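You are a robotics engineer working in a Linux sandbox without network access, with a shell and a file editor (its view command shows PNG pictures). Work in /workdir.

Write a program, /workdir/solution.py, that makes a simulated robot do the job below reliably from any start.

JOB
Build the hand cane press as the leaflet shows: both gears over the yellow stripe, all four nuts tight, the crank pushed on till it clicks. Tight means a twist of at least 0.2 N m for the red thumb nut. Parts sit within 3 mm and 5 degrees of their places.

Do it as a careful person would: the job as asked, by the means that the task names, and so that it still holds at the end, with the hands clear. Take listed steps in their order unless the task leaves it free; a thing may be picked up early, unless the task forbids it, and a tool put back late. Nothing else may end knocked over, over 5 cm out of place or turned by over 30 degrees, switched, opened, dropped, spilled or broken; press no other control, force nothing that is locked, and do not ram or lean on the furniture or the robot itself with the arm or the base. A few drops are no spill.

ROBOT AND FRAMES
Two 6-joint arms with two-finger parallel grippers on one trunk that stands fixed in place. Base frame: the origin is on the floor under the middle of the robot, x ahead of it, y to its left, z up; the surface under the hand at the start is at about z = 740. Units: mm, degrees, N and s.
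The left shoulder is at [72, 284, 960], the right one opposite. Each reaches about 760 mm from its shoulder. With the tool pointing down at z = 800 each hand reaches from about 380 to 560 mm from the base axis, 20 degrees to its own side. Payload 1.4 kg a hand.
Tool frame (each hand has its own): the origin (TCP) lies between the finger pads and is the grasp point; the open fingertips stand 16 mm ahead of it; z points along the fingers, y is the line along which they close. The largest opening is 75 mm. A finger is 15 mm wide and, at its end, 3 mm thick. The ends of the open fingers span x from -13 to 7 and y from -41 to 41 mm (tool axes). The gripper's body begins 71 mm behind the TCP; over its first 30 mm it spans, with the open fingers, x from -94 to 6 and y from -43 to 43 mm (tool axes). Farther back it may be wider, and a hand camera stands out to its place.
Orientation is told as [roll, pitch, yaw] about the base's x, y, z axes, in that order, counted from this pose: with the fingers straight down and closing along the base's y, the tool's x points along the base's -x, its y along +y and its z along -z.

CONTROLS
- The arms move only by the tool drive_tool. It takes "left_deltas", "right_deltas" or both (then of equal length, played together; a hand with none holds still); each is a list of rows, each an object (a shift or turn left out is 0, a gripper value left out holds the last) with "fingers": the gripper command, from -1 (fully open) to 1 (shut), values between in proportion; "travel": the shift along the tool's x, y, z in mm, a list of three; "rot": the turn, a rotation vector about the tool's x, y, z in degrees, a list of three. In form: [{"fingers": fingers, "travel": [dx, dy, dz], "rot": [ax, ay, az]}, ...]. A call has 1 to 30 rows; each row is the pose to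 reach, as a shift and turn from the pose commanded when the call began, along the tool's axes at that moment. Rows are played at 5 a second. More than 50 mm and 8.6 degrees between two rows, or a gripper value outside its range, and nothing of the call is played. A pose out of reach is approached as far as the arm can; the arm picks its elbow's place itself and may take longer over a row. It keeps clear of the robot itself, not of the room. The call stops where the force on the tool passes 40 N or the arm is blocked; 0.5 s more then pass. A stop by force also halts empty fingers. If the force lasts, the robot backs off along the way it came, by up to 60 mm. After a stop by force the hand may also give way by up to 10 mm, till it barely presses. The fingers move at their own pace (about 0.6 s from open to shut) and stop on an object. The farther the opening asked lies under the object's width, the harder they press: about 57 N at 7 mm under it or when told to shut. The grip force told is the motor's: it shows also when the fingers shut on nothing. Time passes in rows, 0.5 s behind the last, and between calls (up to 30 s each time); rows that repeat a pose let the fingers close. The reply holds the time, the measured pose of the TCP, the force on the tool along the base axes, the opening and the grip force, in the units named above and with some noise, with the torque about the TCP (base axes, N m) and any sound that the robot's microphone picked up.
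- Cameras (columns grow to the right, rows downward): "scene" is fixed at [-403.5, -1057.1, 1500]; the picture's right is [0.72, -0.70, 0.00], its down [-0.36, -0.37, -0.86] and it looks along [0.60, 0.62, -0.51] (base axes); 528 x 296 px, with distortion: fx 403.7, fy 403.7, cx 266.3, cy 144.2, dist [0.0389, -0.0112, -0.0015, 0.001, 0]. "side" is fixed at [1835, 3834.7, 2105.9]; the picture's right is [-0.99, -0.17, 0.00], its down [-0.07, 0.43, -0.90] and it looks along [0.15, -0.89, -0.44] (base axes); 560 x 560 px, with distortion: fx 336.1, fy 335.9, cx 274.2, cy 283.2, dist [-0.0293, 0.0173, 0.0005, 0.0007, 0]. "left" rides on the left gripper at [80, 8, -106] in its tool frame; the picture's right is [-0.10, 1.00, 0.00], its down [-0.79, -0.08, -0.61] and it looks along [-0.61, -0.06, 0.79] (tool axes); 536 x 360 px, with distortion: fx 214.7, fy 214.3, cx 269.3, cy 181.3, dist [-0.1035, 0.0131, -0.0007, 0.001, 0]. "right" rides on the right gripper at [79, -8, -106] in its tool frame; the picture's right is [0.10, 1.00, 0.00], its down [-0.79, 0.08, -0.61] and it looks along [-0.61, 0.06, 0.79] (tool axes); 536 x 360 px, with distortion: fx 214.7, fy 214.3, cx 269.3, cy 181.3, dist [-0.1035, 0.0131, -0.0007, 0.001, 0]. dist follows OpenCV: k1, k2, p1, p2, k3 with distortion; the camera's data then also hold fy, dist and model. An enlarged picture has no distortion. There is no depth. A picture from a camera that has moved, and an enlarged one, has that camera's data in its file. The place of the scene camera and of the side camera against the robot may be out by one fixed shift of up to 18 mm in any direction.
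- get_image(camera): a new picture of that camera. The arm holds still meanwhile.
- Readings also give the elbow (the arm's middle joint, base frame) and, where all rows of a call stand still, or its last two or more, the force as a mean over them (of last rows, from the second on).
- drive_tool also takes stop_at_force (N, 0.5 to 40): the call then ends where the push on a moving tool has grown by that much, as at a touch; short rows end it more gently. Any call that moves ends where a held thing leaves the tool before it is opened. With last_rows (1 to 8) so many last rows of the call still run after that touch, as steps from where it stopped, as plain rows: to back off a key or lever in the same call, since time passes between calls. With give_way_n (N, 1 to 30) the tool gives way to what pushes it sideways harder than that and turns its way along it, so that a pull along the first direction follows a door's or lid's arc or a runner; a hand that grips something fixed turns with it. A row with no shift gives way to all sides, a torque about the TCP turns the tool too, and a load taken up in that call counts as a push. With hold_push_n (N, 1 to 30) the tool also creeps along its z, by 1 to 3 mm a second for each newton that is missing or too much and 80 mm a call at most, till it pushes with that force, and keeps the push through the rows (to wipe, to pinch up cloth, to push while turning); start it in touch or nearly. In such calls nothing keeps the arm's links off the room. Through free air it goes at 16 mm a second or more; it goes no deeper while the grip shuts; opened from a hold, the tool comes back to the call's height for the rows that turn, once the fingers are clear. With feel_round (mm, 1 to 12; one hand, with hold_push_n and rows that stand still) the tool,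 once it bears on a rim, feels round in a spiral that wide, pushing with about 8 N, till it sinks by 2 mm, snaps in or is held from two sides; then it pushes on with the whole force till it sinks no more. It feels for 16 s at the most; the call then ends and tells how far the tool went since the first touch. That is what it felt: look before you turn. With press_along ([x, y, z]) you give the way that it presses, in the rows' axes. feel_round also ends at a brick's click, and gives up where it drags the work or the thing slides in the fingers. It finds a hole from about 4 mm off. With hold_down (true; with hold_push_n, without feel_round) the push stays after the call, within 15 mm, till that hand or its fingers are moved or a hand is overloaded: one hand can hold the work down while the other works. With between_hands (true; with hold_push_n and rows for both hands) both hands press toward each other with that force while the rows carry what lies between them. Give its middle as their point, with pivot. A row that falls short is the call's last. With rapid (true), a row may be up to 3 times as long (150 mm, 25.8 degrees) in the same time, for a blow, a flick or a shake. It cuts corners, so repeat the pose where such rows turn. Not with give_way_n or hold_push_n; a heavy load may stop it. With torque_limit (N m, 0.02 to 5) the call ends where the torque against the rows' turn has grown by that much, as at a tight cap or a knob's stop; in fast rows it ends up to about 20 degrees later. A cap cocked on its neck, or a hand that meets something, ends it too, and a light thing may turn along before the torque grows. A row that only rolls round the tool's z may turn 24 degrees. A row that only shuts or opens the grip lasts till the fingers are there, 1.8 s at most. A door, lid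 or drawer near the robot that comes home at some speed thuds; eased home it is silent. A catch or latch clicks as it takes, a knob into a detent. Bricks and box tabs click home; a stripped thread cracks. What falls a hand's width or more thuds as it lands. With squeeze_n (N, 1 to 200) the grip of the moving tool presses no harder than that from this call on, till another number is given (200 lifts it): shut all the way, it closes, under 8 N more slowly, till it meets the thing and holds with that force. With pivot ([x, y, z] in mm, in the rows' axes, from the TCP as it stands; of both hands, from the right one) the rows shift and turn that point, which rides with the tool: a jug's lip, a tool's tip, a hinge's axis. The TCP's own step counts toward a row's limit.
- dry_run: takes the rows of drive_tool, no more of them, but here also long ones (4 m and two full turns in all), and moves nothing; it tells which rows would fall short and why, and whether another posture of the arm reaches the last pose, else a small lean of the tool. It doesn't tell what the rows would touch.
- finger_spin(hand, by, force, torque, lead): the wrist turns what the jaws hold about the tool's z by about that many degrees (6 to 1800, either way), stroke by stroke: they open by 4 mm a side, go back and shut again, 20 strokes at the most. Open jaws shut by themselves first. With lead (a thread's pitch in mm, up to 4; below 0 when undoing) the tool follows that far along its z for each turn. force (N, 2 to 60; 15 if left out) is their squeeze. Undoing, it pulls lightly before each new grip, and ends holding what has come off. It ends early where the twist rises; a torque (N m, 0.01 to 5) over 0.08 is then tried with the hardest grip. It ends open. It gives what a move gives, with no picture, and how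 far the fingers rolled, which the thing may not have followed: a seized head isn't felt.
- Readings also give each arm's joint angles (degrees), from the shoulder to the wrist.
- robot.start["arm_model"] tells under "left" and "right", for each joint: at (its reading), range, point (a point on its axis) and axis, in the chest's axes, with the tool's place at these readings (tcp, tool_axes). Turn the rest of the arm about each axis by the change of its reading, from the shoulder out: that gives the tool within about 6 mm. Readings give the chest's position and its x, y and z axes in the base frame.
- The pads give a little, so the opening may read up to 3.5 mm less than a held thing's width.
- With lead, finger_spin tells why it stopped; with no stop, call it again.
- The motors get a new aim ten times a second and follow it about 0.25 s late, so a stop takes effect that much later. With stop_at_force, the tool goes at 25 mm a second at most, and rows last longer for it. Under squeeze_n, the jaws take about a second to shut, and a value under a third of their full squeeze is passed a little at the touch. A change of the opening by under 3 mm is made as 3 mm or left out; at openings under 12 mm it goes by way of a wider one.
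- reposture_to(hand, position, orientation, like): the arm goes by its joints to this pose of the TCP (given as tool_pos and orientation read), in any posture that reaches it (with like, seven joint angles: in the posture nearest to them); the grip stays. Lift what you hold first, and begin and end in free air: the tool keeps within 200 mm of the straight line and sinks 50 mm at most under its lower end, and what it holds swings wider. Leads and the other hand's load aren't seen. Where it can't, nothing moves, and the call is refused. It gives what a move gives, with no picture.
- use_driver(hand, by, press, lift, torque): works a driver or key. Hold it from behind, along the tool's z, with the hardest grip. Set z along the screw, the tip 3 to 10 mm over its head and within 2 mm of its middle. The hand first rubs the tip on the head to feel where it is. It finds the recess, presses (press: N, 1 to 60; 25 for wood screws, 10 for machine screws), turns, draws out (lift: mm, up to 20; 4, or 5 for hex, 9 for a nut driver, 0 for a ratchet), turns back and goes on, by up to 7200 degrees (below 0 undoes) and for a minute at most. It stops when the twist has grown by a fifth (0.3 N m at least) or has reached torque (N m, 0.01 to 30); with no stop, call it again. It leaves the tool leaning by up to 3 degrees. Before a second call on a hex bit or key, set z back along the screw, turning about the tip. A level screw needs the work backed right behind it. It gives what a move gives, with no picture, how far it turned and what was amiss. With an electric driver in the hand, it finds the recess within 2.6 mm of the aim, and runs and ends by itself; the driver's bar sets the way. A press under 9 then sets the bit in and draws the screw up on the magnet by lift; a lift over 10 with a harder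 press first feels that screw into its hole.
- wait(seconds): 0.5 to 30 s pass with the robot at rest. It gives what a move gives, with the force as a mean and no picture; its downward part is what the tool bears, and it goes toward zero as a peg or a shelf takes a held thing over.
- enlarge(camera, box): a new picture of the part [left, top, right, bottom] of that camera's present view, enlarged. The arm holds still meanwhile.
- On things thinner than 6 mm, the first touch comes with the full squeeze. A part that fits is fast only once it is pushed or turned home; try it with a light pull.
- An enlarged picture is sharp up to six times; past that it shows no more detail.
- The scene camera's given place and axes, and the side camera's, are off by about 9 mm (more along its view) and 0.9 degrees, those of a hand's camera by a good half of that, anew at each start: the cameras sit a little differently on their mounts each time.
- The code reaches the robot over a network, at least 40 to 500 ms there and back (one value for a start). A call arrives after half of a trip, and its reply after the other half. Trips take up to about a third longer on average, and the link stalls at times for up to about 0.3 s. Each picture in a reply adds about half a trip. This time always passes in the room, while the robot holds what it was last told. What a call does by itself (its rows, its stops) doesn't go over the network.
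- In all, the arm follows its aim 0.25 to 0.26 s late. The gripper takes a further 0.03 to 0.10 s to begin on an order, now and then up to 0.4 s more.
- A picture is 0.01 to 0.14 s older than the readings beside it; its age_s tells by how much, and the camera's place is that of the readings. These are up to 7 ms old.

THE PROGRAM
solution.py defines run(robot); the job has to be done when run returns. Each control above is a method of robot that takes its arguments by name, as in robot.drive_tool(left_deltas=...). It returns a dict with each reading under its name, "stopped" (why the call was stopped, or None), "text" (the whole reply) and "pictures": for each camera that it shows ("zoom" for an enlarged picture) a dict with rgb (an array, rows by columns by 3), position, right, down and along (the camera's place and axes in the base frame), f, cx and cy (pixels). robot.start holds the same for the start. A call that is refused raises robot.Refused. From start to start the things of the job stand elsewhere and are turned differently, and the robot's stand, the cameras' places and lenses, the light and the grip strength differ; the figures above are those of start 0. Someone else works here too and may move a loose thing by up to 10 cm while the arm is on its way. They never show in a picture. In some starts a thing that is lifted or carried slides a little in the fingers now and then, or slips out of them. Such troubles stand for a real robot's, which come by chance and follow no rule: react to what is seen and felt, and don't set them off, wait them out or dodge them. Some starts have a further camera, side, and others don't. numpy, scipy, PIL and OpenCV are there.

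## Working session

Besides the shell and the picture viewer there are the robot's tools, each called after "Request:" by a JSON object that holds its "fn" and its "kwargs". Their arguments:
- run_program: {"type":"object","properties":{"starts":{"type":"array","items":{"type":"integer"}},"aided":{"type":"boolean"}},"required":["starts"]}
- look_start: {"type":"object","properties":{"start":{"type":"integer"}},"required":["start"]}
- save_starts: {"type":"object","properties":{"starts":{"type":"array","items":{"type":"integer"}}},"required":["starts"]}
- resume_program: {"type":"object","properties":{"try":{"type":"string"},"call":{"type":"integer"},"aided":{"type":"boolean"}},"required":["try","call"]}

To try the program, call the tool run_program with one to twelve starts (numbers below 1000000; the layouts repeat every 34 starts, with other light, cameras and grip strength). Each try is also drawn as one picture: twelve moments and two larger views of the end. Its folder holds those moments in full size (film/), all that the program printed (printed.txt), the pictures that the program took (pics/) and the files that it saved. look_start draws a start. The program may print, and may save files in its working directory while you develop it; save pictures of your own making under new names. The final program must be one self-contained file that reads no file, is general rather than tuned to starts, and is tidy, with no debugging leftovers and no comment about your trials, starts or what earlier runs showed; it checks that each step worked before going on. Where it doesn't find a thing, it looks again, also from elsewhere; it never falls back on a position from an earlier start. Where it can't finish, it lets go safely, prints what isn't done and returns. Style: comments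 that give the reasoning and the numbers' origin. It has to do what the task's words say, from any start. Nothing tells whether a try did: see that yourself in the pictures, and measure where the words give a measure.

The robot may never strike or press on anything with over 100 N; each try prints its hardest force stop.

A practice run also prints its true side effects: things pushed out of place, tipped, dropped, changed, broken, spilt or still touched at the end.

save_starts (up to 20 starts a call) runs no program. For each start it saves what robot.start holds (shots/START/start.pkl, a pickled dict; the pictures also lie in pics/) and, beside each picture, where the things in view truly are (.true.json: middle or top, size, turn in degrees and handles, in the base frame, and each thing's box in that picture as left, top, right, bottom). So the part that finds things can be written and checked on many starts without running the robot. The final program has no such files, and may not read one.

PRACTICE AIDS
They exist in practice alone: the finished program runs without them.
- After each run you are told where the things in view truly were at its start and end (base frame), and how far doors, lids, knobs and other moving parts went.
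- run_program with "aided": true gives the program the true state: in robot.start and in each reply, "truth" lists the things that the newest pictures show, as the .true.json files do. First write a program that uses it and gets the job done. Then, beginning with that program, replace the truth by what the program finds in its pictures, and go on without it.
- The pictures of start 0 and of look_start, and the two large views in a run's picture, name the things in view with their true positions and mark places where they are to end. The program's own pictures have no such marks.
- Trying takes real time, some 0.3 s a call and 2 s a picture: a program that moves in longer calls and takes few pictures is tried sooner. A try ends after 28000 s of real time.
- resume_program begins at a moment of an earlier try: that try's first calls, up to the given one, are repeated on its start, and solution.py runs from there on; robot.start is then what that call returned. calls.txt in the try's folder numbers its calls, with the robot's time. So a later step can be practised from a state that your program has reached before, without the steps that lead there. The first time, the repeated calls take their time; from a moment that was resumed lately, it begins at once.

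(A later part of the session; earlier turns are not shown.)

```bash
cd /workdir; cat src/92_handle*; sed -n 312,345p runs/043_start34/log.txt | cut -c1-200; grep -n "check_hold" runs/043_start34/log.txt | head -20 | cut -c1-200
```

```text
# ----------------------------------------------------------------------------
# Taking parts up and putting them down
# ----------------------------------------------------------------------------
class Handler(Bench):
    def relocate(self, picture, part, thorough):
        """Corrects a loose part's pose by a picture; False if it isn't there."""
        kind, screens = part.kind, self.world.screens(part)
        if not picture.shows(part.middle[None])[0] and not thorough:
            return False
        # From another posture the arm's errors shift things by up to 15 mm.
        T = guesses(picture, kind.shape, kind.colour, part.pose[None], 15 / kind.shape.radius, 1, 0.06)[0]
        ray = T[:3, 3] - picture.eye
        T[:3, 3] -= ray * self.world.hovering(kind, T) / ray[2]
        stiffness = springs((10, 10, 3), 6 if kind.leans else (0.6, 0.6, 6))
        starts = [T, part.pose] + [T @ shift(x=x) for x in (-6, 6) if kind in ROLLERS]
        score, share, T = best_fit(picture, kind, starts if thorough else [T], stiffness, 4, screens)
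        if thorough and score < GOOD_FIT:      # along the line of sight a fit sticks most easily
            starts = [T] + [shift(*mm * unit(ray[:2])) @ T for mm in (-12, -6, 6, 12)]
            score, share, T = best_fit(picture, kind, starts, stiffness, 4, screens)
        if thorough and score < GOOD_FIT and kind not in ROLLERS:
            other = recognise(picture, kind, picture.project(part.middle)[0], screens)[1]
            rival = (0,) if other is None else best_fit(picture, kind, [other], springs(3, 3), 2, screens)
            if rival[0] > score + 0.03 and rival[1] > 0.3:
                score, share, T = rival
        if score < FAIR_FIT + 0.06 * (not thorough) or share < 0.3:
            # Behind its neighbours it can't be checked; the fingers will tell.
            return thorough and outline_likeness(picture, kind, part.pose, screens)[1] < 0.4
        if kind is NUT:
            T = right_way_round(picture, T, screens)
        part.rise = self.world.hovering(kind, T)
        part.pose = shift(z=-part.rise) @ T
        return True

    def inspect(self, hand, part):
        """A close look at a part and its neighbours. If the part has gone, it is struck off."""
        world = self.world
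        near = [p for p in world.parts if p is not part and not p.fitted and p.kind not in ROLLERS
                and norm(p.middle - part.middle) < 45 + p.kind.shape.radius + min(part.kind.shape.radius, 30)]
        if near:
            picture = hand.look(np.vstack([apply(p.pose, p.kind.shape.probes) for p in near]), 15)
            for other in near:
                self.relocate(picture, other, False)
        if self.relocate(hand.look(apply(part.pose, part.kind.shape.probes), 24), part, True):
            return True
        world.parts.remove(part)
        self.search(part.middle)
        return False

    def take(self, part, side, onward):
        """Picks a part up. onward: what each grip, on each twin, will cost later. Returns the grip and twin."""
        hand, kind, world = self.hands[side], part.kind, self.world
        later = onward.min(1) + kind.grip_costs
        for looks in range(4):
            costs, tools, spans = world.pick_costs(side, part, later)
            costs += later[:, None]
            if looks:
                costs += (3 - np.einsum('ijkl,kl->ij', tools[..., :3, :3], hand.tool[:3, :3])) * 4      # rather stay as it is
            if costs.min() == np.inf:
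                return None
            i, j = np.unravel_index(costs.argmin(), costs.shape)
            tool, step = tools[i, j], gap(hand.tool, lifted(tools[i, j], HOVER))
            openings = np.minimum(spans[i, j] + 2 * PLAY + np.arange(0, 45, 2), WIDEST)
            if looks and norm(step[:3]) < 25 and norm(step[3:]) < 20 or looks == 3:
                break
            # The wider the fingers stand, the more the camera sees.
            clear = world.clearance(side, np.tile(lifted(tool, HOVER), (len(openings), 1, 1)), openings, world.solids())
            there = self.travel(hand, joints(side, lifted(tool, HOVER)), openings[(clear + openings / 100).argmax()])
            if not there or not self.inspect(hand, part):
                return world.missed.append((side, tool))
        # The fingers go down halfway between the part and its neighbours.
        clear = world.clearance(side, np.tile(tool, (8, 1, 1)), openings[:8], world.solids(part))
        opening = openings[np.minimum(clear + 1.5, (openings[:8] - spans[i, j]) / 2).argmax()]
        tool, seen = shift(z=part.rise) @ tool, shift(z=part.rise) @ part.pose
        hand.glide(lifted(tool, HOVER), opening=opening)
        down = hand.glide(tool, 10) and hand.settle(tool, 2.5, 3) < (7 if kind in ROLLERS else 4.5)
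        if down:
            hand.grip(0)
        if not down or not -5 < hand.opening - kind.widths[i] < 4.5:
            hand.grip(opening)
            hand.glide(lifted(hand.tool, HOVER), 10)
            return world.missed.append((side, tool))
        j = onward[i].argmin()
        hand.part, hand.width, hand.weight, hand.slipped_at = part, hand.opening, kind.weight, part.middle
        hand.held = inv(hand.tool) @ seen @ kind.twins[costs[i].argmin()] @ inv(kind.twins[j])
        hand.held = hand.squared(hand.held, inv(kind.grips[i, j]))
        above = shift(z=HOVER) @ hand.tool
        if not hand.glide(above, 12):      # at full reach, a roller's weight may make the arm lag so far that it stops
            hand.glide(above, 6)
        self.check_hold(hand, mm=3)
        return i, j

    def check_hold(self, hand, press=None, mm=1.0):
        """Looks how the part lies in the fingers, expecting it within so many mm. False if it doesn't show there."""
        kind, held = hand.part.kind, hand.held
        picture = hand.look(apply(hand.tool @ held, kind.shape.probes), 8)
        tool, screens = hand.tool, self.world.screens(hand.part, press)

        def fitted(T, mm, degrees):
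            # The pads fix it across them; along them it may slide and swing.
            stiffness = springs((mm, 0.7, mm), degrees if kind is NUT else (1.5, degrees, 1.5), tool[:3, :3])
            score, share, T = best_fit(picture, kind, [T], stiffness, 2 + mm, screens)
            if kind in BLOCKS:      # seen from its side, a block fits about as well when swung by 10 degrees
                score -= 0.012 * min(norm(gap(tool @ held, T)[3:]), 10)
            return score * (share > 0.2 and hand.touches(kind.shape, inv(tool) @ T)), T

        fits = [fitted(tool @ held, mm, degrees) for degrees in (2 * mm, 0.5)[:1 + (kind in BLOCKS)]]
        score, found = max(fits, key=lambda entry: entry[0])
        if score < GOOD_FIT and outline_likeness(picture, kind, tool @ held, screens)[1] > 0.3:
            swings = np.arange(-5, 6) * (4 if kind.shape.radius > 45 else 8)
            swung = np.array([tool @ shift(z=z) @ turn('y', a) @ held for a in swings for z in (0, 6, 12)])
            starts = guesses(picture, kind.shape, kind.colour, swung, 8 / kind.shape.radius, 3, 0.05)
            starts = [tool @ shift(y=-(inv(tool) @ T @ inv(held))[1, 3]) @ inv(tool) @ T for T in starts]
            for rival, other in [fitted(T, 3, 6) for T in starts + [tool @ shift(x=x) @ held for x in (-5, 0, 5)]]:
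                if rival - 0.05 > score:
                    score, found = rival - 0.05, other
        if score < 0.45:
            return False
        if kind is NUT:      # how its ribs stand is of no account
            found[:3, :3] = least_turn(tool[:3, :3] @ held[:3, 2], found[:3, 2]) @ tool[:3, :3] @ held[:3, :3]
            if score > FAIR_FIT:
                found = right_way_round(picture, found, screens)
        hand.held = inv(tool) @ found
        if hand.held[:3, 2] @ held[:3, 2] < 0:
            raise Mishap(f'the {kind.name} is held upside down')
        return True

    def let_go(self, hand, play=PLAY):
        opening = min(hand.width + 2 + 2 * play, WIDEST)
        hand.relax()
        hand.grip(opening)
        if hand.opening < opening - 2:      # the fingers' backs are wedged; they ease off by a detour, as a step is 3 mm at least
            for eased in (hand.opening - 3.5, hand.opening + 0.5):
                hand.grip(eased)
        hand.part = None

    def put_down(self, hand, T):
        """Sets the held part on the table at pose T."""
        part = hand.part
        if not self.travel(hand, joints(hand.side, shift(z=HOVER) @ T @ inv(hand.held))):
            raise Mishap('the arm was stopped on its way')
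        self.check_hold(hand)
        tool = T @ inv(hand.held)
        hand.glide(shift(z=3) @ tool, 10)
        hand.weight = 0.0
        hand.glide(shift(z=-3) @ tool)      # a little too low, so that it surely rests
        part.pose = shift(z=-self.world.hovering(part.kind, hand.tool @ hand.held)) @ hand.tool @ hand.held
        self.let_go(hand)
        hand.glide(lifted(tool, HOVER), 12)

    def empty_hands(self):
        """After a mishap: puts down what a hand still holds, and looks for what it has lost."""
        world = self.world
        for side, hand in self.hands.items():
            if not hand.back_out() and hand.part:      # the part is stuck in the press
                hand.relax()
                hand.part.pose = hand.tool @ hand.held
                self.let_go(hand, 3)
                hand.glide(hand.tool @ shift(z=-50), 10)
            part = hand.part
            if part and (self.check_hold(hand) or hand.opening > 4):
                poses, costs = world.resting_places(part.kind, world.solids(part))
                poses, costs = np.vstack([[part.pose], *poses]), np.r_[0, costs.ravel()]      # or back where it lay
                if part.kind in ROLLERS:      # anywhere but in its cradles it might roll off the table
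                    poses, costs = poses[:1], costs[:1]
                poses = (poses[:, None] @ part.kind.twins).reshape(-1, 4, 4)
                tools = poses @ inv(hand.held)
                costs = np.repeat(costs, len(part.kind.twins)) + world.reach_costs(side, tools, TABLE_Z - 20)
                best = np.argsort(costs)[:300]
                costs = costs[best] - world.clearance(side, tools[best], hand.opening + 2 * PLAY, world.solids(part))
                if costs.min() == np.inf:
                    raise Unfinished(f'there is nowhere to put the {part.kind.name} down')
                self.put_down(hand, poses[best[costs.argmin()]])
            elif part:
                hand.part, hand.weight = None, 0.0
                world.parts.remove(part)
                self.search(np.r_[hand.slipped_at[:2], TABLE_Z + BOARD])

    def move(self, part, ends, keep_out=(), worth=np.inf):
        """Carries a part to a spot from which it is better taken; False if there is no way to that costs less than worth."""
        starts = {side: self.world.pick_costs(side, part)[0] for side in self.hands}
        stop = self.world.stopover(part, starts, ends, keep_out)
        if stop is None or stop[0] > worth:
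            return False
        _, side, T, there = stop
        if self.take(part, side, there):
            self.put_down(self.hands[side], T)
        return True

    def topple(self, part):
        """Lays a bridge flat that stands on its narrow side: set down leaning by over 32 degrees, it falls that way."""
        if part.kind is not BRIDGE or abs(part.pose[2, 0]) < 0.8:
            return False
        world, options = self.world, []
        for side, slant in itertools.product(self.hands, (44, -44)):
            T = part.pose @ turn('y', slant)
            T = shift(z=4 - world.hovering(BRIDGE, T)) @ T      # leaves the lower finger room to open
            there = world.table_costs(side, BRIDGE.widths, T @ BRIDGE.grips, world.solids(part))
            options.append(((world.pick_costs(side, part)[0].min(1) + there.min(1)).min(), side, T, there))
        cost, side, T, there = min(options, key=lambda option: option[0])
        if cost < np.inf and self.take(part, side, there):
            self.put_down(self.hands[side], T)
            world.parts.remove(part)
            self.search(part.middle)
        return cost < np.inf

    def unblock(self, part, ends):
        """Moves away a neighbour that keeps the hands from a part. ends gives a kind's grip costs for fitting."""
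        world = self.world
        near = [p for p in world.parts if p is not part and not p.fitted and p.kind not in ROLLERS
                and norm(p.middle - part.middle) < p.kind.shape.radius + part.kind.shape.radius + 50]
        near.sort(key=lambda p: min(world.pick_costs(side, part, without=p)[0].min() for side in self.hands))
        room_for_it = (Shape([box((-60, 60), (-60, 60), (-30, 30))], pitch=40), pose(part.middle))
        return any(self.move(p, ends(p.kind), [room_for_it]) for p in near)

    # -- drawing the frame near --------------------------------------------------
    def draw_near(self, ends, within=15):
        """Slides the frame along the lane between the boards, to where both hands can reach into it."""
        world, bench = self.world, self.stands[0]
        ways = np.arange(0, 261, 5)
        middles = apply(bench, ways[:, None] * -Y_AXIS)
        # It stops some 10 mm short of the goal, and then nine tenths of its depth or more stand on the table.
        way = ways[(middles[:, 0] > 427) & (world.ground.within(world.ground.table, middles) > 52)].max(initial=0)
        goal, lane = bench @ shift(y=-way), Shape([box((-108, 108), (-88 - way, 0), (0, 50))], pitch=40)
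        if norm(gap(world.press, goal)[:3]) < within:
            return
        for _ in range(10):
            blocking = [p for p in world.parts if not p.fitted
                        and lane.distance(apply(inv(bench) @ p.pose, p.kind.shape.corners)).min() < 0]
            if not any(self.move(p, ends(p.kind, goal), [(lane, bench), (FRAME, goal)]) for p in blocking):
                break
        for splay in (12, 18, 15):
            self.drag(goal, splay)
            self.review_frame()
            if norm(gap(world.press, goal)[:3]) < within:
                break

    def review_frame(self):
        """Finds out where the frame stands after it has moved."""
        self.stands.append(self.world.press)
        if not any([self.view_frame(hand, *view) for hand in self.hands.values() for view in ((20, 50, 0), (60, 45, 0))]):
            raise Unfinished('the press frame was lost from sight')

    def drag(self, goal, splay):
        """Each hand pinches a pier, the low pillar at the front of a cheek, and they draw the frame to the goal.

        The hands point inward by splay degrees, or they would be too close to each other.
        """
        world, start, hands = self.world, self.world.press, list(self.hands.values())
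        grips, stands = [], np.array([start, *line(start, goal, 30, 5)])
        for hand in hands:
            pier, across = (-hand.side * CHEEK_X, -60, 62), rot('z', -hand.side * splay) @ X_AXIS
            options = np.array([T for T, _, _ in pinches(pier, across, -UP, 15, range(20, 71, 5), [0])])
            tools = stands[:, None] @ options
            costs = strain(hand.slack(tools)).max(0) + tightness(world.clearance(hand.side, tools[0], 42, world.solids()))
            if costs.min() == np.inf:
                return
            grips.append(options[costs.argmin()])
        arrived = []
        for hand, grip in zip(hands, grips):
            self.arch(hand, joints(hand.side, start @ grip @ shift(z=-60)), 50)
            picture = hand.look(apply(start, FRAME.probes))
            seen, score, _ = self.fit_frame(picture, start, 6, (16, 10, 6, 4))
            arrived.append(score > 0.45 and hand.glide(seen @ grip, 12, 42) and hand.settle(seen @ grip, 4, 2) < 6)
        if all(arrived):
            for hand in hands:
                hand.grip(0)
            self.pull(hands, goal)
        drive_both(hands, [[hand.q] * 3 for hand in hands], (44, 44))
        drive_both(hands, [hand.led(hand.straight(hand.tool, shift(z=30) @ hand.tool @ shift(z=-50), 15)) for hand in hands])

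    def pull(self, hands, goal):
        aim = self.world.press
        grips = [inv(aim) @ hand.tool for hand in hands]
        pinched, leads = np.array([grip[:3, 3] for grip in grips]), np.zeros((2, 3))
        for _ in range(int(norm(gap(aim, goal)[:3]) / 12) + 10):
            # The arms give some 25 mm before the frame slides, so each aim leads by what its hand has lagged.
            # Across the lane they share one lead, so that they don't work against each other.
            lags = apply(inv(aim), [hand.tool[:3, 3] for hand in hands]) - pinched
            lags[:, 0], lags[:, 2] = lags[:, 0].mean(), 0
            if np.allclose(aim, goal) and norm(lags).max() < 4 or norm(leads).max() > 55:
                break
            leads, aim = leads - 0.6 * lags, line(aim, goal, 12, 2)[0]
            aims = [[joints(hand.side, aim @ shift(*lead) @ grip)] for hand, grip, lead in zip(hands, grips, leads)]
            if not drive_both(hands, aims):
                break
        # The arms must stop pulling before the fingers open, or they would spring away.
        drive_both(hands, [[hand.q] * 2 for hand in hands])
        tools = np.array([hand.tool[:3, 3] for hand in hands])
        across, before = tools[1] - tools[0], pinched[1] - pinched[0]
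        R = rot('z', np.degrees(np.arctan2(across[1], across[0]) - np.arctan2(before[1], before[0])))
        self.world.press = pose(np.r_[(tools.mean(0) - R @ pinched.mean(0))[:2], TABLE_Z], R)


 155         take -> (370,1)
 155         put_down right T[ 536.6 -388.   753.3]
 156           right arch [-23.4  34.5 104.1  14.8 -37.7 -50.1] miss [-3.5  0.8 -3.8  0.   1.  -0.4] dq [0.08, 0.14, 0.39, 0.19, 0.54, 0.37]
 156           check_hold right
 157             best pan 0.81 0.61 [ 0.6  0.3 -0.5  0.   0.3 -0.1]
 157           check_hold -> True
 158           right glide [ 504.5 -411.2  762.1] miss [ 0.5  0.3  2.7  0.1 -0.8  0.1] F [-2.5  1.1  4.1] open 57.40
 159           right glide [ 504.5 -411.2  756.1] miss [ 5.  -0.5  7.2  0.1 -1.5  0.1] F [-3.1  0.3  3.9] open 57.40
 159           let_go right
 161             right grip 69.40 -> 69.20 0.0 moved [0. 0. 0. 0. 0. 0.]
 161           let_go -> None
 162           right glide [ 504.6 -411.3  819.1] miss [-0.   0.5 -1.7 -0.   0.2 -0.2] F [ 1.8 -0.4 -2.8] open 69.20
 162         put_down -> None
 162       move -> True
 162       take pan@[ 541.7 -388.4  754.8] -1 .
 163         right arch [-10.5  54.8  60.4  63.4  -0.4 -46.6] miss [-2.2  0.9  0.8 -0.2  0.2 -0.2] dq [0.12, -0.46, 0.73, -0.09, 0.21, 0.3]
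 163         inspect right pan@[ 541.7 -388.4  754.8]
 164           best pan 0.78 1.00 [ 1.7  3.5 -2.4 -1.5  2.6  0.4]
 164         inspect -> True
 165         right glide [ 504.  -413.8  820.7] miss [-2.2  0.7  0.5 -0.1  0.3  0.1] F [-9.5  0.9 -0.4] open 75.10
 166         right glide [ 504.3 -414.2  760.7] miss [ 0.1 -0.5 -1.4  0.4  0.1 -0.2] F [0.4 0.4 1.3] open 75.10
 166         right settle [ 504.3 -414.2  760.7] miss [ 0.1 -0.5 -1.4  0.4  0.1 -0.2] F [0.4 0.4 1.3] open 75.10
 167         right grip 0 -> 57.40 56.8 moved [-0.7 -0.1 -2.1 -0.1 -0.1  0. ]
 168         right glide [ 503.7 -414.8  817.2] miss [-2.3  1.4 -4.3  0.2  0.8  0.1] F [-3.1  1.2 -4.1] open 57.40
 168         check_hold right
 169           best pan 0.85 0.68 [ 0.2 -0.8 -0.7  1.8 -2.3 -1.2]
 169         check_hold -> True
 169       take -> (472,0)
 169     fetch -> (right,pan>[ 0.  0. 28.],0.00)
 169     insert right pan>[ 0.  0. 28.] 0.00
 170       right arch [ 27.5  12.2 103.8  63.1  12.4 -18.3] miss [-1.1  1.5 -2.6  0.4  0.4  0.1] dq [0.07, 0.15, 0.34, -0.35, -0.54, -0.07]
 170       sight right T[ 427.1 -242.5  740. ]
 171         fit ['frame'] 0.74 681 [-1.6  1.5  0.1  0.4  0.2  0.2]
 171       sight -> T[ 425.5 -241.   740.1]
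136:  59       check_hold right
138:  60       check_hold -> True
142:  61       check_hold right
144:  62       check_hold -> True
309: 154           check_hold right
311: 155           check_hold -> True
315: 156           check_hold right
317: 157           check_hold -> True
336: 168         check_hold right
338: 169         check_hold -> True
346: 171       check_hold right T[ 425.5 -241.   740.1]
348: 172       check_hold -> True
354: 174         check_hold right T[ 427.  -243.1  740.1]
356: 175         check_hold -> True
373: 186         check_hold right T[ 427.  -244.2  739.7]
375: 187         check_hold -> True
391: 194         check_hold right T[ 427.1 -245.5  739.4]
393: 195         check_hold -> False
```

```bash
cd /workdir; sed -n 388,420p runs/043_start34/log.txt | cut -c1-200; ls runs/043_start34/film | head -30; ls runs/043_start34/pics | tail -5; sed -n 1,14p src/40_models*; grep -n "def finger_pieces" -A16 src/*.py | cut -d- -f3- | cut -c1-200; grep -n "def grip" -A22 src/60_hand*
```

```text
 193         sight right T[ 427.  -244.2  739.7] 2.50
 194           fit ['frame'] 0.76 417 [ 0.1 -1.2 -0.3 -0.2  0.   0.1]
 194         sight -> T[ 427.1 -245.5  739.4]
 194         check_hold right T[ 427.1 -245.5  739.4]
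 195           best pan 0.91 0.20 [-0.2  0.  -0.6 -0.5  0.3 -0.1]
 195         check_hold -> False
 198         right settle [ 395.6 -277.2  788.7] miss [ 0.4  0.9  0.2  0.1 -0.2  0.3] F [-0.1  0.3 -1.4] open 57.40
 198       line_up -> T[ 427.1 -245.5  739.4]
 198       HELD line_up [-0.9 -0.6 42.4] [0.  0.2 0.3] F [-0.1  0.3 -1.4]
 198       advance right T[ 427.2 -245.6  781.4] T[ 427.2 -245.6  772.4]
 199         !! drive_tool None the right forearm leant on something, up to 5 N
 199         right glide [ 395.6 -277.1  779.7] miss [ 2.7  1.1  1.9  0.  -0.8 -0.1] F [ 0.5 -0.1  2.1] open 57.40
 199       advance -> True
 199     insert -> T[ 427.1 -245.5  739.4]
 199     HELD insert [-2.8  1.3 35.3] [ 0.5  0.6 -0.1] F [ 0.5 -0.1  2.1]
 199     bed_pan right pan>[ 0.  0. 28.] T[ 427.1 -245.5  739.4]
 200       !! drive_tool None the right forearm leant on something, up to 9 N
 200       right rattle [ 395.6 -277.1  774.7] miss [ 3.5 -0.1  6.4 -0.2 -0.9  0.1] F [-2.6 -1.9  2.8] open 57.40
 201       STEP [-3.2  2.4 34.9] [0.7 0.4 0.1]
 201       TRUTH [432.0, -243.0] -135.00 juice[-1,4,36]y0t1 white[146,76,35]y25t0 black[144,-53,21]y-47t0
 202       !! drive_tool None the right forearm leant on something, up to 8 N
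 202       right rattle [ 395.6 -277.1  774.7] miss [ 3.2 -0.5  6.3 -0.2 -0.7 -0. ] F [-6.7 -1.2  4.2] open 57.40
 203       STEP [-2.9  2.1 34.9] [0.6 0.4 0. ]
 203       TRUTH [432.0, -243.0] -135.00 juice[-2,5,36]y0t1 white[146,76,35]y25t0 black[144,-53,21]y-47t0
 204       !! drive_tool None the right forearm leant on something, up to 9 N
 204       right rattle [ 395.6 -277.1  774.7] miss [ 2.9  1.   6.5  0.1 -0.7  0.3] F [ 0.1 -0.5  3.2] open 57.40
 205       STEP [-3.4  1.2 35.1] [0.4 0.5 0.2]
 205       TRUTH [432.0, -243.0] -135.00 juice[-1,4,36]y0t1 white[146,76,35]y25t0 black[144,-53,21]y-47t0
 206       !! drive_tool None the right forearm leant on something, up to 8 N
 206       right rattle [ 395.6 -277.1  774.7] miss [ 1.3  2.3  6.4  0.4 -0.3  0.2] F [-0.5 -1.9  3.2] open 57.40
 207       STEP [-3.  -0.7 35.1] [-0.2  0.5  0.1]
 207       TRUTH [432.0, -243.0] -135.00 juice[-1,3,36]y0t1 white[146,76,35]y25t0 black[144,-53,21]y-47t0
 208       !! drive_tool None the right forearm leant on something, up to 9 N
00_0s.png
01_26s.png
02_55s.png
03_114s.png
04_142s.png
05_178s.png
06_234s.png
07_295s.png
08_365s.png
09_451s.png
10_559s.png
11_681s.png
429_zoom.png
440_zoom.json
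440_zoom.png
486_zoom.json
486_zoom.png
# ----------------------------------------------------------------------------
# The kit. Sizes were measured in enlarged pictures of the parts.
# Press axes: origin under the middle of the base, x along the rollers to the
# crank, y away from the feed side, z up. Each part's axes are those of the
# press when it is in its place, with the origin in its middle.
# ----------------------------------------------------------------------------
TABLE_Z = 740.0
BOARD = 8.0           # thickness of the two boards that the parts lie on
CRADLE = 4.7          # a roller's cradles hold its gear this high above the board
CHEEK_X = 64.0        # middle of a cheek
STUD_Y, STUD_TOP, POST_TOP = 30.0, 181.5, 153.0
PIN_Y, PIN_TOP, PIER_TOP = -59.2, 103.7, 86.9
FLOOR_TOP, WALL_TOP = 14.4, 43.5

src/40_models.py:104:def finger_pieces(opening):
    cuts = [np.array([(lo, back, z), (hi, back, z), (hi, t_hi, z), (lo, t_lo, z)]) + (0, opening / 2, 0)
            for z, lo, hi, t_lo, t_hi, back in FINGER]
    return [np.vstack(cuts[i:i + 2]) for i in range(len(cuts) - 1)]


191:    def grip(self, opening, squeeze=200):
192-        """Moves the fingers alone; such a row lasts till they are there. A squeeze of 200 N is no limit."""
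193-        row = {'fingers': float(np.clip(1 - 2 * opening / WIDEST, -1, 1))}
194-        self.take(self.robot.drive_tool(**{self.name + '_deltas': [row]}, squeeze_n=squeeze), self.command)
195-
196-    def resync(self):
197-        """Gives the arm an absolute aim where it stands, so that the command is known again."""
198-        T = self.read_pose()
199-        angles = Rotation.from_matrix(T[:3, :3] @ TOOL_DOWN).as_euler('xyz', degrees=True)
200-        self.note(self.reply, T)
201-        with contextlib.suppress(self.robot.Refused):
202-            self.note(self.robot.reposture_to(hand=self.name, position=T[:3, 3].tolist(), orientation=angles.tolist(),
203-                                              like=self.reading('joint angles').tolist()), T)
204-
205-    # -- sight ---------------------------------------------------------------
206-    def screens(self, tool, grown=1.0):
207-        half = self.opening / 2
208-        return [(FINGER_SHAPES[0], tool @ shift(y=half), grown), (FINGER_SHAPES[1], tool @ shift(y=-half), grown),
209-                (BODY_SHAPE, tool, 3.0)]
210-
211-    def look(self, points=None, margin=15):
212-        """An enlarged picture round the points with so many mm to spare, or of the whole view."""
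213-        size = np.array(self.optics['rgb'].shape[1::-1])
```

```bash
cd /workdir; grep -l "leant" runs/*/log.txt 2>/dev/null | while read f; do echo $f $(grep -c leant $f) $(grep -o "the [a-z]* [a-z ]* leant on [a-z ]*" $f | sort | uniq -c | tr '\n' ';') $(grep -o "leant on [a-z ]*, up to [0-9]* N" $f | grep -o "[0-9]*" | sort -n | tail -1); done | tail -40; head -5 runs/041_start102/calls.txt; grep -c leant runs/041*/calls.txt; cat src/85_plan*
```

```text
runs/026_start15/log.txt 13 1 the commanded pose is now the measured one the left forearm leant on something; 12 the left forearm leant on something; 34
runs/029_start51/log.txt 7 7 the left forearm leant on something; 10
runs/030_start34/log.txt 20 20 the right forearm leant on something; 12
runs/042_start102/log.txt 92 2 the commanded pose is now the measured one the right forearm leant on something; 90 the right forearm leant on something; 21
runs/042_start34/log.txt 93 1 the commanded pose is now the measured one the right forearm leant on something; 92 the right forearm leant on something; 12
runs/043_start102/log.txt 169 1 the commanded pose is now the measured one the right forearm leant on something; 168 the right forearm leant on something; 27
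runs/043_start136/log.txt 110 110 the right forearm leant on something; 21
runs/043_start34/log.txt 173 173 the right forearm leant on something; 25
runs/043_start90/log.txt 1 1 the left forearm leant on something; 8
1 0.8 s reposture_to
2 1.7 s reposture_to
3 3.4 s drive_tool
4 3.6 s enlarge
5 4.3 s enlarge
runs/041_start102/calls.txt:0
runs/041_start103/calls.txt:0
runs/041_start105/calls.txt:0
runs/041_start107/calls.txt:0
runs/041_start110/calls.txt:0
runs/041_start111/calls.txt:0
runs/041_start113/calls.txt:0
runs/041_start89/calls.txt:0
runs/041_start90/calls.txt:0
runs/041_start93/calls.txt:0
runs/041_start94/calls.txt:0
runs/041_start96/calls.txt:0
# ----------------------------------------------------------------------------
# Planning: which hand takes a part how, and where it is put down on the way
# ----------------------------------------------------------------------------
HOVER = 60.0      # above a grip, the fingertips then clear the tallest loose part
CRADLES = Shape(mirrored([box((56, 68), (-18, 18), (-32, 0))], 'x'), pitch=10)
# Turns of the tool about the middle of the pads that lower one finger, with or without drawing back by 3 mm.
SKEWS = [shift(z=7 - back) @ turn('x', a) @ shift(z=-7) for a in (12, -12, 24, -24) for back in (0, 3)]


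def strain(room):
    """The cost of a posture with so many degrees left to the joints' limits."""
    return np.where(room > 4, (np.maximum(14 - room, 0) / 5) ** 2, np.inf)


def tightness(clearance):
    return np.where(clearance > 0, 4 * (1 - clearance / AMPLE) ** 2, np.inf)


def lifted(tools, mm):
    """Tool poses raised by so many mm, in the plane of the pads so that they slide off what they held."""
    out = np.array(tools)
    y = out[..., :3, 1]
    out[..., :3, 3] += mm * unit(UP - y[..., 2:] * y)
    return out


class World:
    """What is known to lie where."""

    def __init__(self, hands):
        self.hands, self.press, self.ground, self.parts, self.fixtures = hands, None, None, [], []
        self.missed = []      # (side, tool pose) of the grips that came to nothing

    def solids(self, *without, press=None):
        press = self.press if press is None else press
        return ([(FRAME, press)] + self.fixtures +
                [(p.kind.shape, press @ p.pose if p.fitted else p.pose) for p in self.parts if p not in without])

    def screens(self, part, press=None):
        """What may hide a part from a camera."""
        return [(shape, T, 1.0) for shape, T in self.solids(part, press=press) if shape is not CRADLES]

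    def hovering(self, kind, T):
        """How far a part at pose T would be above its rest on the table, a board or cradles."""
        if np.all(np.abs(apply(inv(self.press) @ T, kind.shape.middle)[:2]) < FRAME.probes[-1, :2]):
            return 0.0      # it lies in the press, at whatever height it shows
        corners = apply(T, kind.shape.corners)
        return (corners[:, 2] - (TABLE_Z + BOARD + CRADLE if kind in ROLLERS else self.ground.height(corners))).min()

    def clearance(self, side, tools, openings, solids, load=None, spare=0.0):
        """Of the hand and forearm at each tool pose, and of the points (tool axes) of what it holds.

        It is reckoned up to AMPLE + spare.
        """
        q = joints(side, tools)
        reach, height = wrist_point(q)
        wrist = shoulder(side) + rot('z', q[:, 0])[..., 0] * (reach[:, None] + 20) + UP * height[:, None]
        knuckle = tools[:, :3, 3] - HAND * tools[:, :3, 2] - TCP_OFF_AXIS * tools[:, :3, 0]
        points, margins = [hand_points(tools, openings), np.stack([wrist, knuckle], 1)], [HAND_SAMPLES[:, 3], [48, 48]]
        if load is not None:
            points.append(load @ tools[:, :3, :3].transpose(0, 2, 1) + tools[:, None, :3, 3])
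            margins.append(np.full(len(load), 3))
        points, margins = np.concatenate(points, 1).astype(np.float32), np.concatenate(margins)
        out = room(points, margins + spare, solids) + spare
        rows, columns = np.nonzero(points[..., 2] - margins < TABLE_Z + BOARD + AMPLE + spare)
        low = points[rows, columns]
        # A fingertip that brushes the table does no harm, so less room is wanted there.
        np.minimum.at(out, rows, 3 * (low[:, 2] - margins[columns] - self.ground.height(low)))
        # The robot's trunk ends about 175 mm ahead of its axis and 925 mm up.
        out = np.minimum(out, (np.maximum(points[..., 0] - 175, points[..., 2] - 925) - margins).min(1))
        # The leaflet leans back by about a third of its height.
        some = points[:, ::7]
        return np.minimum(out, (25 + 0.35 * (some[..., 2] - TABLE_Z) - self.ground.beyond(some)).min(1))

    def reach_costs(self, side, tools, level=TABLE_Z):
        """The cost of each of these tool poses above a bare top at that level."""
        cost = np.full(tools.shape[:-2], np.inf)
        lowest = (tools[..., 2, :] @ HAND_CORNERS.T).min(-1)
        down = (tools[..., 2, 2] < -0.15) & (np.abs(tools[..., 2, 1]) < 0.9) & (lowest > level)
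        tools, slack = tools[down], self.hands[side].slack
        cost[down] = strain(np.minimum(slack(tools), slack(lifted(tools, HOVER)))) + (1 + tools[:, 2, 2]) ** 2 * 4
        return cost

    def table_costs(self, side, widths, tools, solids, wanted=True):
        """As reach_costs for the wanted ones of some grips, with the solids and the table in the way."""
        cost = np.where(np.reshape(wanted, (-1, 1)), self.reach_costs(side, tools), np.inf)
        for mm in (0, 25, HOVER):
            i, j = np.nonzero(cost < np.inf)
            if len(i):
                tight = tightness(self.clearance(side, lifted(tools[i, j], mm), np.minimum(widths[i] + 2 * PLAY, WIDEST), solids))
                cost[i, j] += tight if mm == 0 else 0.2 * tight
        for tool in [T for other, T in self.missed if other == side]:
            cost += 8 * ((norm(tools[..., :3, 3] - tool[:3, 3]) < 30) & ((tools[..., :3, :3] * tool[:3, :3]).sum((-1, -2)) > 2.7))
        return cost

    def pick_costs(self, side, part, later=None, without=None):
        """The cost of each grip on a part where it lies, the tool's poses for them, and the part's span between the fingers.

        later: what each grip will cost afterward. Unless a good one fits square, the fingers may
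        also close askew; the part then rights itself between the pads.
        """
        kind, wanted = part.kind, True if later is None else later < np.inf
        tools = part.pose @ kind.grips
        options = [(self.table_costs(side, kind.widths, tools, self.solids(part, without), wanted), tools, kind.widths)]
        if later is None or (options[0][0].min(1) + later).min() > later.min() + 12:
            skewed = [(tools @ skew, kind.widths, norm(gap(np.eye(4), skew))) for skew in SKEWS]
            for a in (15, -15, 30, -30, 45, -45)[:6 if kind in PLATES else 0 if kind in ROLLERS else 2]:
                swung = turn('z', a) @ tools
                swung[..., :3, 3] += (tools - swung)[..., :3, :] @ (0, 0, 7, 1)
                skewed.append((swung, (kind.widths + 15 * np.sin(np.radians(abs(a)))) / np.cos(np.radians(a)), abs(a)))
            wanted = wanted & (options[0][0].min(1) == np.inf)
            options += [(self.table_costs(side, spans, other, self.solids(without), wanted) + 6 + degrees / 3, other, spans)
                        for other, spans, degrees in skewed]
        costs, tools, spans = [np.array(column) for column in zip(*options)]
        k, (i, j) = costs.argmin(0), np.indices(costs.shape[1:])
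        return costs[k, i, j], tools[k, i, j], spans[k, i]

    def place_costs(self, side, place, press, hand=None):
        """The cost of each grip for fitting a part, and how far above its place the hand has to let go.

        Given a hand that holds it already, only that grip is judged, and by 3 mm and degrees more kindly.
        """
        kind, solids = place.kind, [(FRAME, press)] + [(p.kind.shape, press @ p.pose) for p in self.parts if p.fitted]
        grips, widths, grace = kind.grips, kind.widths, 0
        if hand:
            grips, widths, grace = inv(hand.held)[None, None], np.array([hand.width]), 3
        corners = [*place.way, place.pose]
        poses = corners[:1] + [T for a, b in zip(corners, corners[1:]) for T in line(a, b, 5 if place.drop > 10 else 15, 5)]
        cost = np.zeros(grips.shape[:2])
        drop, going = np.full(cost.shape, np.inf), np.ones(cost.shape, bool)
        if kind is CRANK:    # it is pushed on by its hub; the farther the wrist is off the shaft's line, the more it bends
            going = (norm(grips[..., 1:3, 3]) < 10 + 2 * grace) & (np.abs(grips[..., 0, 1]) < 0.5)
            cost = (norm((grips @ (-TCP_OFF_AXIS, 0, -HAND, 1))[..., 1:3]) / 60) ** 2 + angle(place.pose[:3, 2], UP) / 15
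        for T in poses:
            i, j = np.nonzero(going)
            tools, offset = press @ T @ grips[i, j], T[:3, 3] - place.pose[:3, 3]
            here = strain(self.hands[side].slack(tools) + grace) + np.where(tools[:, 2, 2] < 0.1 + 0.05 * grace, 0, np.inf)
            ok = here < np.inf
            if ok.any():
                here[ok] += tightness(self.clearance(side, tools[ok], widths[i[ok]] + 7, solids) + 0.5 + grace)
            ok = here < (np.where(norm(offset) < place.drop, 2 + cost[i, j], np.inf) if place.drop > 10 else np.inf)
            going[i, j] = ok
            cost[i[ok], j[ok]], drop[i[ok], j[ok]] = np.maximum(cost[i, j], here)[ok], norm(offset)
        if kind is NUT:      # the camera has to see its top from well above, and held upright it doesn't swivel
            sight_line = unit((grips @ self.hands[side].mount[:, 3])[..., :3])
            cost = cost + 8 * (1 + grips[..., 2, 2]) + (np.maximum(angle(sight_line, UP) - 45, 0) / 12) ** 2
        return np.where(drop <= place.drop + 0.1 + grace, cost + drop / 15, np.inf), drop

    def strokes(self, side, place, grip):
        """For every 5 degrees that a grip on a nut is turned clockwise, how much farther the hand can turn from there."""
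        tools = self.press @ place.pose @ turn('z', -np.arange(0, 360, 5)) @ grip
        # The hand comes from above. Up there, with the arm nearly straight, the wrist can stay 15 degrees short of its aim.
        free = (self.hands[side].slack(tools) > 5) & (self.hands[side].slack(shift(z=35) @ tools) > 5.5)
        if free.any():
            free[free] = self.clearance(side, shift(z=3) @ tools[free], 42, self.solids(place.part)) > 0
        # A step must also be a short one for the wrist, which can't pass from one end of its roll to the other.
        q = joints(side, tools)
        free &= np.roll(free, -1) & (np.abs(np.roll(q, -1, axis=0) - q).max(1) < 20)
        return 5 * np.cumprod([np.roll(free, -k) for k in range(46)], axis=0).sum(0)

    def resting_places(self, kind, solids):
        """Spots well inside the table's edge that are clear of the solids.

        Returns for each spot the poses in which a part could rest there, and their costs.
        """
        ground, shape, cells = self.ground, kind.shape, self.ground.cells.copy()
        cells[..., 2] = ground.height(cells)
        free = np.min([solid.distance(apply(inv(T), cells[::2, ::2] + z * UP)) for solid, T in solids for z in (5, 25)], axis=0)
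        spots = cells[::5, ::5].reshape(-1, 3)
        spots = spots[(ground.within(ground.table, spots) > min(shape.radius, 45) + 15) & (ground.beyond(spots) < -shape.radius)]
        rests = kind.flat[::1 if len(kind.twins) > 4 else 3]
        outlines = (box(*np.linspace(shape.probes[0], shape.probes[-1], 4).T) - shape.middle) @ rests.transpose(0, 2, 1)
        covered = spots[:, None, None, :2] + outlines[..., :2]      # by each spot and way of resting
        index = np.round((covered - cells[0, 0, :2]) @ ground.bench[:2, 1::-1] / (2 * ground.CELL)).astype(int)
        index = tuple(np.moveaxis(np.clip(index, 0, np.array(free.shape) - 1), -1, 0))
        clear, board = free[index].min(-1), ground.on_board(cells[::2, ::2])[index]
        cost = np.where(clear > 10, (np.maximum(60 - clear, 0) / 20) ** 2, np.inf)
        cost += (norm(spots[:, None, :2] - (400, 0)) / 250) ** 2      # rather where both hands reach well
        cost += 25 * ((board.min(-1) < 2) & (board.max(-1) > -8))      # on a board's edge it would lean
        cost += 3 * (1 - (rests[:, None] @ kind.twins[:, :3, :3])[..., 2, 2].max(-1))      # rather upright
        best = []
        for k in np.argsort(cost.min(1)):
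            if len(best) < 24 and all(norm(spots[k] - spots[best]) > 44):
                best.append(k)
        poses = [[pose(spot - R @ shape.middle * (1, 1, 0) - UP * kind.lowest(R), R) for R in rests] for spot in spots[best]]
        return np.array(poses), cost[best]

    def stopover(self, part, starts, ends, keep_out=()):
        """Where to put a part down so that a hand can take it to its place from there.

        starts and ends: for each side, the costs of the grips for taking it now and for fitting it.
        Returns (cost, side, pose, that side's grip costs there), or None.
        """
        kind, solids = part.kind, self.solids(part) + list(keep_out)
        poses, extra = self.resting_places(kind, solids)
        levels = poses[:, 0, 2, 3] + kind.lowest(poses[:, 0, :3, :3])
        reach = {side: np.vstack([self.reach_costs(side, some[:, None, None] @ kind.grips, level).min(-1)
                                  for some, level in zip(poses, levels)]) for side in starts}
        spots, poses, extra = np.indices(extra.shape)[0].ravel(), poses.reshape(-1, 4, 4), extra.ravel()
        # To put it down just as it lies would gain nothing.
        alike = np.einsum('ijk,ljk->il', poses[:, :3, :3], (part.pose @ kind.twins)[:, :3, :3]).max(1) > 2.95
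        extra[alike & (norm(poses[:, :3, 3] - part.pose[:3, 3]) < 20)] = np.inf
        first, last = [{side: cost.min(1) + kind.grip_costs for side, cost in costs.items()} for costs in (starts, ends)]

        def cheapest(costs, there):
            return np.min([(costs[side] + there[side]).min(-1) for side in there], axis=0)

        def total(there):
            return cheapest(first, there) + np.minimum(cheapest(last, there), 80)

        # A grip that won't do for fitting it may still do for carrying it on to a second stop.
        onward = extra + cheapest(last, reach)
        last = {side: np.minimum(last[side], 25 + kind.grip_costs + (reach[side] + onward[:, None]).min(0)) for side in reach}
        bounds = extra + total(reach)
        best, tried = (np.inf,), np.zeros(spots[-1] + 1)
        for k in np.argsort(bounds):
            if bounds[k] >= best[0] - 3 or tried.sum() >= 30 and best[0] < np.inf:
                break
            if tried[spots[k]] < (4 if best[0] < np.inf else 10):
                tried[spots[k]] += 1
                wanted = {side: (first[side] < np.inf) | (last[side] + reach[side][k] < bounds[k] + 8) for side in starts}
                tools = poses[k] @ kind.grips
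                there = {side: self.table_costs(side, kind.widths, tools, solids, wanted[side]) for side in starts}
                cost = extra[k] + total({side: there[side].min(1) for side in there})
                if cost < best[0]:
                    side = min(there, key=lambda side: (first[side] + there[side].min(1)).min())
                    best = (cost, side, poses[k], there[side])
        return best if best[0] < np.inf else None
```

View /workdir/runs/043_start34/film/08_365s.png

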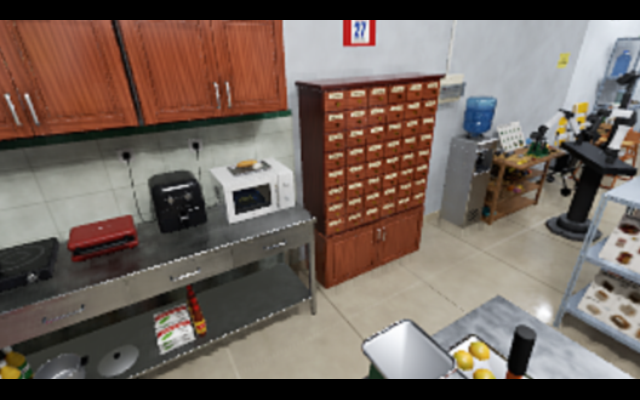

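```bash
cd /workdir; sed -n 1,75p src/30_kin*; for r in 026_start15 029_start51 043_start90 030_start34; do echo == $r; grep -n -A1 leant runs/$r/log.txt | grep -v "^--" | cut -c1-170 | head -8; done; grep -n -B12 -m1 leant runs/026_start15/log.txt | cut -c1-150; grep -n -B12 -m1 leant runs/029_start51/log.txt | cut -c1-150
```

```text
# ----------------------------------------------------------------------------
# Arm kinematics. Lengths and ranges are those of robot.start['arm_model'].
# Joints: shoulder yaw, shoulder pitch, elbow, wrist pitch, wrist yaw, roll.
# ----------------------------------------------------------------------------
SIDES = {'left': 1, 'right': -1}
SHOULDER_Z = 960.0
UPPER_ARM, FOREARM, FOREARM_BEND = 264.0, np.hypot(245, 60), np.arctan2(60, 245)
WRIST, HAND, TCP_OFF_AXIS = 74.0, 166.3, 44.1
TOOL_AXES = np.array([[0, 0, 1.0], [0, 1, 0], [-1, 0, 0]])
TOOL_DOWN = np.diag([-1.0, 1, -1])
# The elbow is straight at 14 degrees; swung in by over 80 degrees, an arm meets the other one.
LOWEST = np.array([-80.0, -60, 20, -88, -88, -118])
HIGHEST = np.array([80.0, 110, 168, 88, 88, 118])


def shoulder(side):
    return np.array([60.0, 300.0 * side, SHOULDER_Z])


def wrist_point(q):
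    """Reach and height of the wrist's pitch joint, from the shoulder's pitch joint."""
    a = np.radians(q[..., 1])
    b = a + np.radians(q[..., 2]) - FOREARM_BEND
    return UPPER_ARM * np.sin(a) + FOREARM * np.sin(b), UPPER_ARM * np.cos(a) + FOREARM * np.cos(b)


def two_links(reach, height):
    """Shoulder pitch and elbow for a wrist point; out of reach the arm is straight."""
    cosine = (reach ** 2 + height ** 2 - UPPER_ARM ** 2 - FOREARM ** 2) / (2 * UPPER_ARM * FOREARM)
    e = np.arccos(np.clip(cosine, -1, 1))
    a = np.arctan2(reach, height) - np.arctan2(FOREARM * np.sin(e), UPPER_ARM + FOREARM * np.cos(e))
    return np.degrees(a), np.degrees(e + FOREARM_BEND)


def forward(side, q):
    """Tool pose for joint angles; takes stacks too."""
    q = np.asarray(q, float)
    pitch = q[..., 1] + q[..., 2] + q[..., 3] - 90
    reach, height = wrist_point(q)
    reach, height = reach + 20 + WRIST * np.cos(np.radians(pitch)), height - WRIST * np.sin(np.radians(pitch))
    yaw = rot('z', q[..., 0])
    R = yaw @ rot('y', pitch) @ rot('z', -q[..., 4]) @ rot('x', q[..., 5]) @ TOOL_AXES
    T = np.zeros(q.shape[:-1] + (4, 4))
    T[..., :3, :3], T[..., 3, 3] = R, 1
    T[..., :3, 3] = (shoulder(side) + yaw[..., 0] * reach[..., None] + UP * height[..., None]
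                     + HAND * R[..., 2] + TCP_OFF_AXIS * R[..., 0])
    return T


def joints(side, T):
    """Joint angles for a tool pose; takes stacks too. See Hand.slack for whether they can be had."""
    R = T[..., :3, :3]
    w = T[..., :3, 3] - HAND * R[..., 2] - TCP_OFF_AXIS * R[..., 0] - shoulder(side)
    yaw = np.degrees(np.arctan2(w[..., 1], w[..., 0]))
    R = rot('z', -yaw) @ R
    swing = -np.degrees(np.arcsin(np.clip(R[..., 1, 2], -1, 1)))
    pitch = np.arctan2(-R[..., 2, 2], R[..., 0, 2])
    a, e = two_links(norm(w[..., :2]) - 20 - WRIST * np.cos(pitch), w[..., 2] + WRIST * np.sin(pitch))
    pitch = np.degrees(pitch)
    M = rot('z', swing) @ rot('y', -pitch) @ R @ TOOL_AXES.T
    return np.stack([yaw, a, e, pitch - a - e + 90, swing, np.degrees(np.arctan2(M[..., 2, 1], M[..., 1, 1]))], -1)


def sag(q):
    """How far the arm's weight bends the three pitch joints beyond their readings, in degrees.

    Each bends in step with the levers of what hangs on it; the rates come from sightings of a fixed thing.
    """
    elbow, wrist = UPPER_ARM * np.sin(np.radians(q[..., 1])), wrist_point(q)[0]
    pitch = np.radians(q[..., 1] + q[..., 2] + q[..., 3] - 90)
    hand = (WRIST + 56 * np.cos(np.radians(q[..., 4]))) * np.cos(pitch)
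    bend = np.zeros_like(q)
    bend[..., 1], bend[..., 2] = (elbow + 2 * wrist + hand) / 1800, (2 * (wrist - elbow) + hand) / 1400
    bend[..., 3] = hand / 280
    return bend
== 026_start15
3126:1521         !! drive_tool None the left forearm leant on something, up to 7 N
3127-1521         left glide [638.8 474.9 767.4] miss [ 34.2 -49.6  50.8  -3.8  -7.8  -8.8] F [ 3.9 -7.2  8.5] open 67.30
3128:1522         !! drive_tool None the left forearm leant on something, up to 15 N
3129:1523         !! drive_tool None the left forearm leant on something, up to 15 N
3130-1523         left settle [638.8 474.9 767.4] miss [ 34.6 -48.7  47.3  -2.7  -8.7  -8.6] F [ -1.7 -11.3   5.8] open 67.70
3131:1524         !! drive_tool None the left forearm leant on something, up to 13 N
3132-1524         left grip 69.00 -> 67.70 0.1 moved [0. 0. 0. 0. 0. 0.]
3133:1525         !! drive_tool None the left forearm leant on something, up to 17 N
== 029_start51
323: 168         !! drive_tool None the left forearm leant on something, up to 4 N
324- 168         left rattle [441.1  18.7 785.9] miss [-0.7  1.9 -2.6  0.4  0.4  0.1] F [-3.3  3.1 -1.3] open 57.50
333: 173         !! drive_tool None the left forearm leant on something, up to 5 N
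334- 173         left settle [439.9  17.3 785.7] miss [ 1.1 -0.1  0.  -0.  -0.1  0.1] F [ 0.8 -1.  -0.7] open 57.50
338: 174         !! drive_tool None the left forearm leant on something, up to 5 N
339- 174         left glide [439.9  17.3 778.7] miss [ 2.5 -0.6  4.1 -0.4 -0.6  0.2] F [ 7.3 -6.7  2.2] open 57.50
340: 175         !! drive_tool None the left forearm leant on something, up to 6 N
341- 175         left rattle [439.9  17.3 778.7] miss [ 2.7 -0.2  2.3 -0.2 -0.6  0.4] F [-10.3  10.1   1.1] open 57.50
== 043_start90
406: 211     !! drive_tool None the left tool went since the first touch: [0.7, 0.5, 0.0] | the left forearm leant on something, up to 8 N
407- 213     BED feel -4 0 calls 3 [ 4.8  1.1 24.5] [ 2.1  1.  -0.4]
== 030_start34
532: 241         !! drive_tool None the right forearm leant on something, up to 8 N
533- 241         right glide [ 393.3 -275.2  776.6] miss [ 2.7 -1.5  7.4 -0.3 -0.5 -0.1] F [1.9 0.8 4.1] open 57.40
534: 242         !! drive_tool None the right forearm leant on something, up to 9 N
535- 242         right rattle [ 393.3 -275.2  776.6] miss [ 3.2 -0.8  6.6 -0.4 -0.9 -0. ] F [-1.5 -1.2  2.1] open 57.40
536: 243         !! drive_tool None the right forearm leant on something, up to 9 N
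537- 243         right rattle [ 393.3 -275.2  776.6] miss [ 3.5 -1.6  6.3 -0.4 -1.1 -0.1] F [-0.8 -0.6  3.6] open 57.40
539: 244       !! drive_tool None the right forearm leant on something, up to 6 N
540- 244       right glide [ 393.4 -275.3  790.6] miss [-0.9 -0.9  0.5  0.   0.2 -0.2] F [ 5.   1.4 -5.1] open 57.40
3114-1514         inspect left long roller@[615.1 478.9 770.2]
3115-1515           best long roller 0.80 0.20 [-5.8  3.2 -4.6 -0.  -0.2  2.7]
3116-1515         inspect -> True
3117-1516         left arch [26.4 64.5 50.4 26.9 36.2 16.4] miss [ 21.3 -68.5  29.2  -5.3  -4.4 -10.4] dq [-4.84, 0.32, -4.02, 1.94, 8.61, 0.19]
3118-1516         inspect left long roller@[615.1 478.9 770.2]
3119-1517           best long roller 0.87 0.21 [-12.6   2.   -0.5  -0.   -0.2   3.6]
3120-1517         inspect -> True
3121-1518         left arch [26.4 64.5 50.4 26.9 36.2 16.4] miss [ 22.2 -68.7  30.   -5.2  -4.8 -10.1] dq [-4.9, -0.2, -2.91, 0.61, 8.46, -0.32]
3122-1518         inspect left long roller@[615.1 478.9 770.2]
3123-1519           best long roller 0.96 0.21 [-7.5  1.9 -3.4 -0.  -0.1 -0.1]
3124-1519         inspect -> True
3125-1520         left glide [641.6 490.9 825.1] miss [ 22.1 -65.9  30.5  -5.   -4.5  -9.7] F [ 1.7 -9.7  8.1] open 67.70
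3126:1521         !! drive_tool None the left forearm leant on something, up to 7 N
311- 157         check_hold -> True
312- 160         left settle [441.6  19.1 846.9] miss [ 0.4  0.3  0.6 -0.1 -0.1 -0.2] F [ 0.2  0.1 -1.8] open 57.50
313- 160       line_up -> T[439.9 -26.8 741.2]
314- 160       HELD line_up [ -0.3   0.2 103.7] [ 0.1 -0.1 -0.2] F [ 0.2  0.1 -1.8]
315- 160       advance left T[440.7 -26.1 844.2] T[440.2 -26.5 783.2]
316- 161         left glide [441.5  19.1 836.8] miss [ 1.  -0.3  4.2 -0.3 -0.4 -0.1] F [ 4.6 -3.8 -0.8] open 57.50
317- 162         left rattle [441.5  19.1 836.8] miss [-1.3  1.9 -4.3  0.5  0.6  0.2] F [-1.   0.6 -0.7] open 57.50
318- 163         left glide [441.4  19.  826.6] miss [ 0.4 -1.7  3.3 -0.2 -0.3 -0. ] F [12.2 -9.2  0.2] open 57.50
319- 164         left glide [441.3  18.9 816.4] miss [-0.7  0.6 -2.7  0.5  0.5  0. ] F [-11.1  10.4  -0.3] open 57.50
320- 165         left glide [441.2  18.9 806.3] miss [ 1.6  0.   2.8 -0.2 -0.2  0.2] F [ 11.1 -10.4  -1.4] open 57.50
321- 166         left glide [441.2  18.8 796.1] miss [-1.1 -0.2 -0.5  0.3  0.3 -0.1] F [-6.8  6.6  0.2] open 57.50
322- 167         left glide [441.1  18.7 785.9] miss [ 1.6 -2.5  8.2 -0.3 -0.5 -0. ] F [-4.3  3.9  1.1] open 57.50
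323: 168         !! drive_tool None the left forearm leant on something, up to 4 N
```

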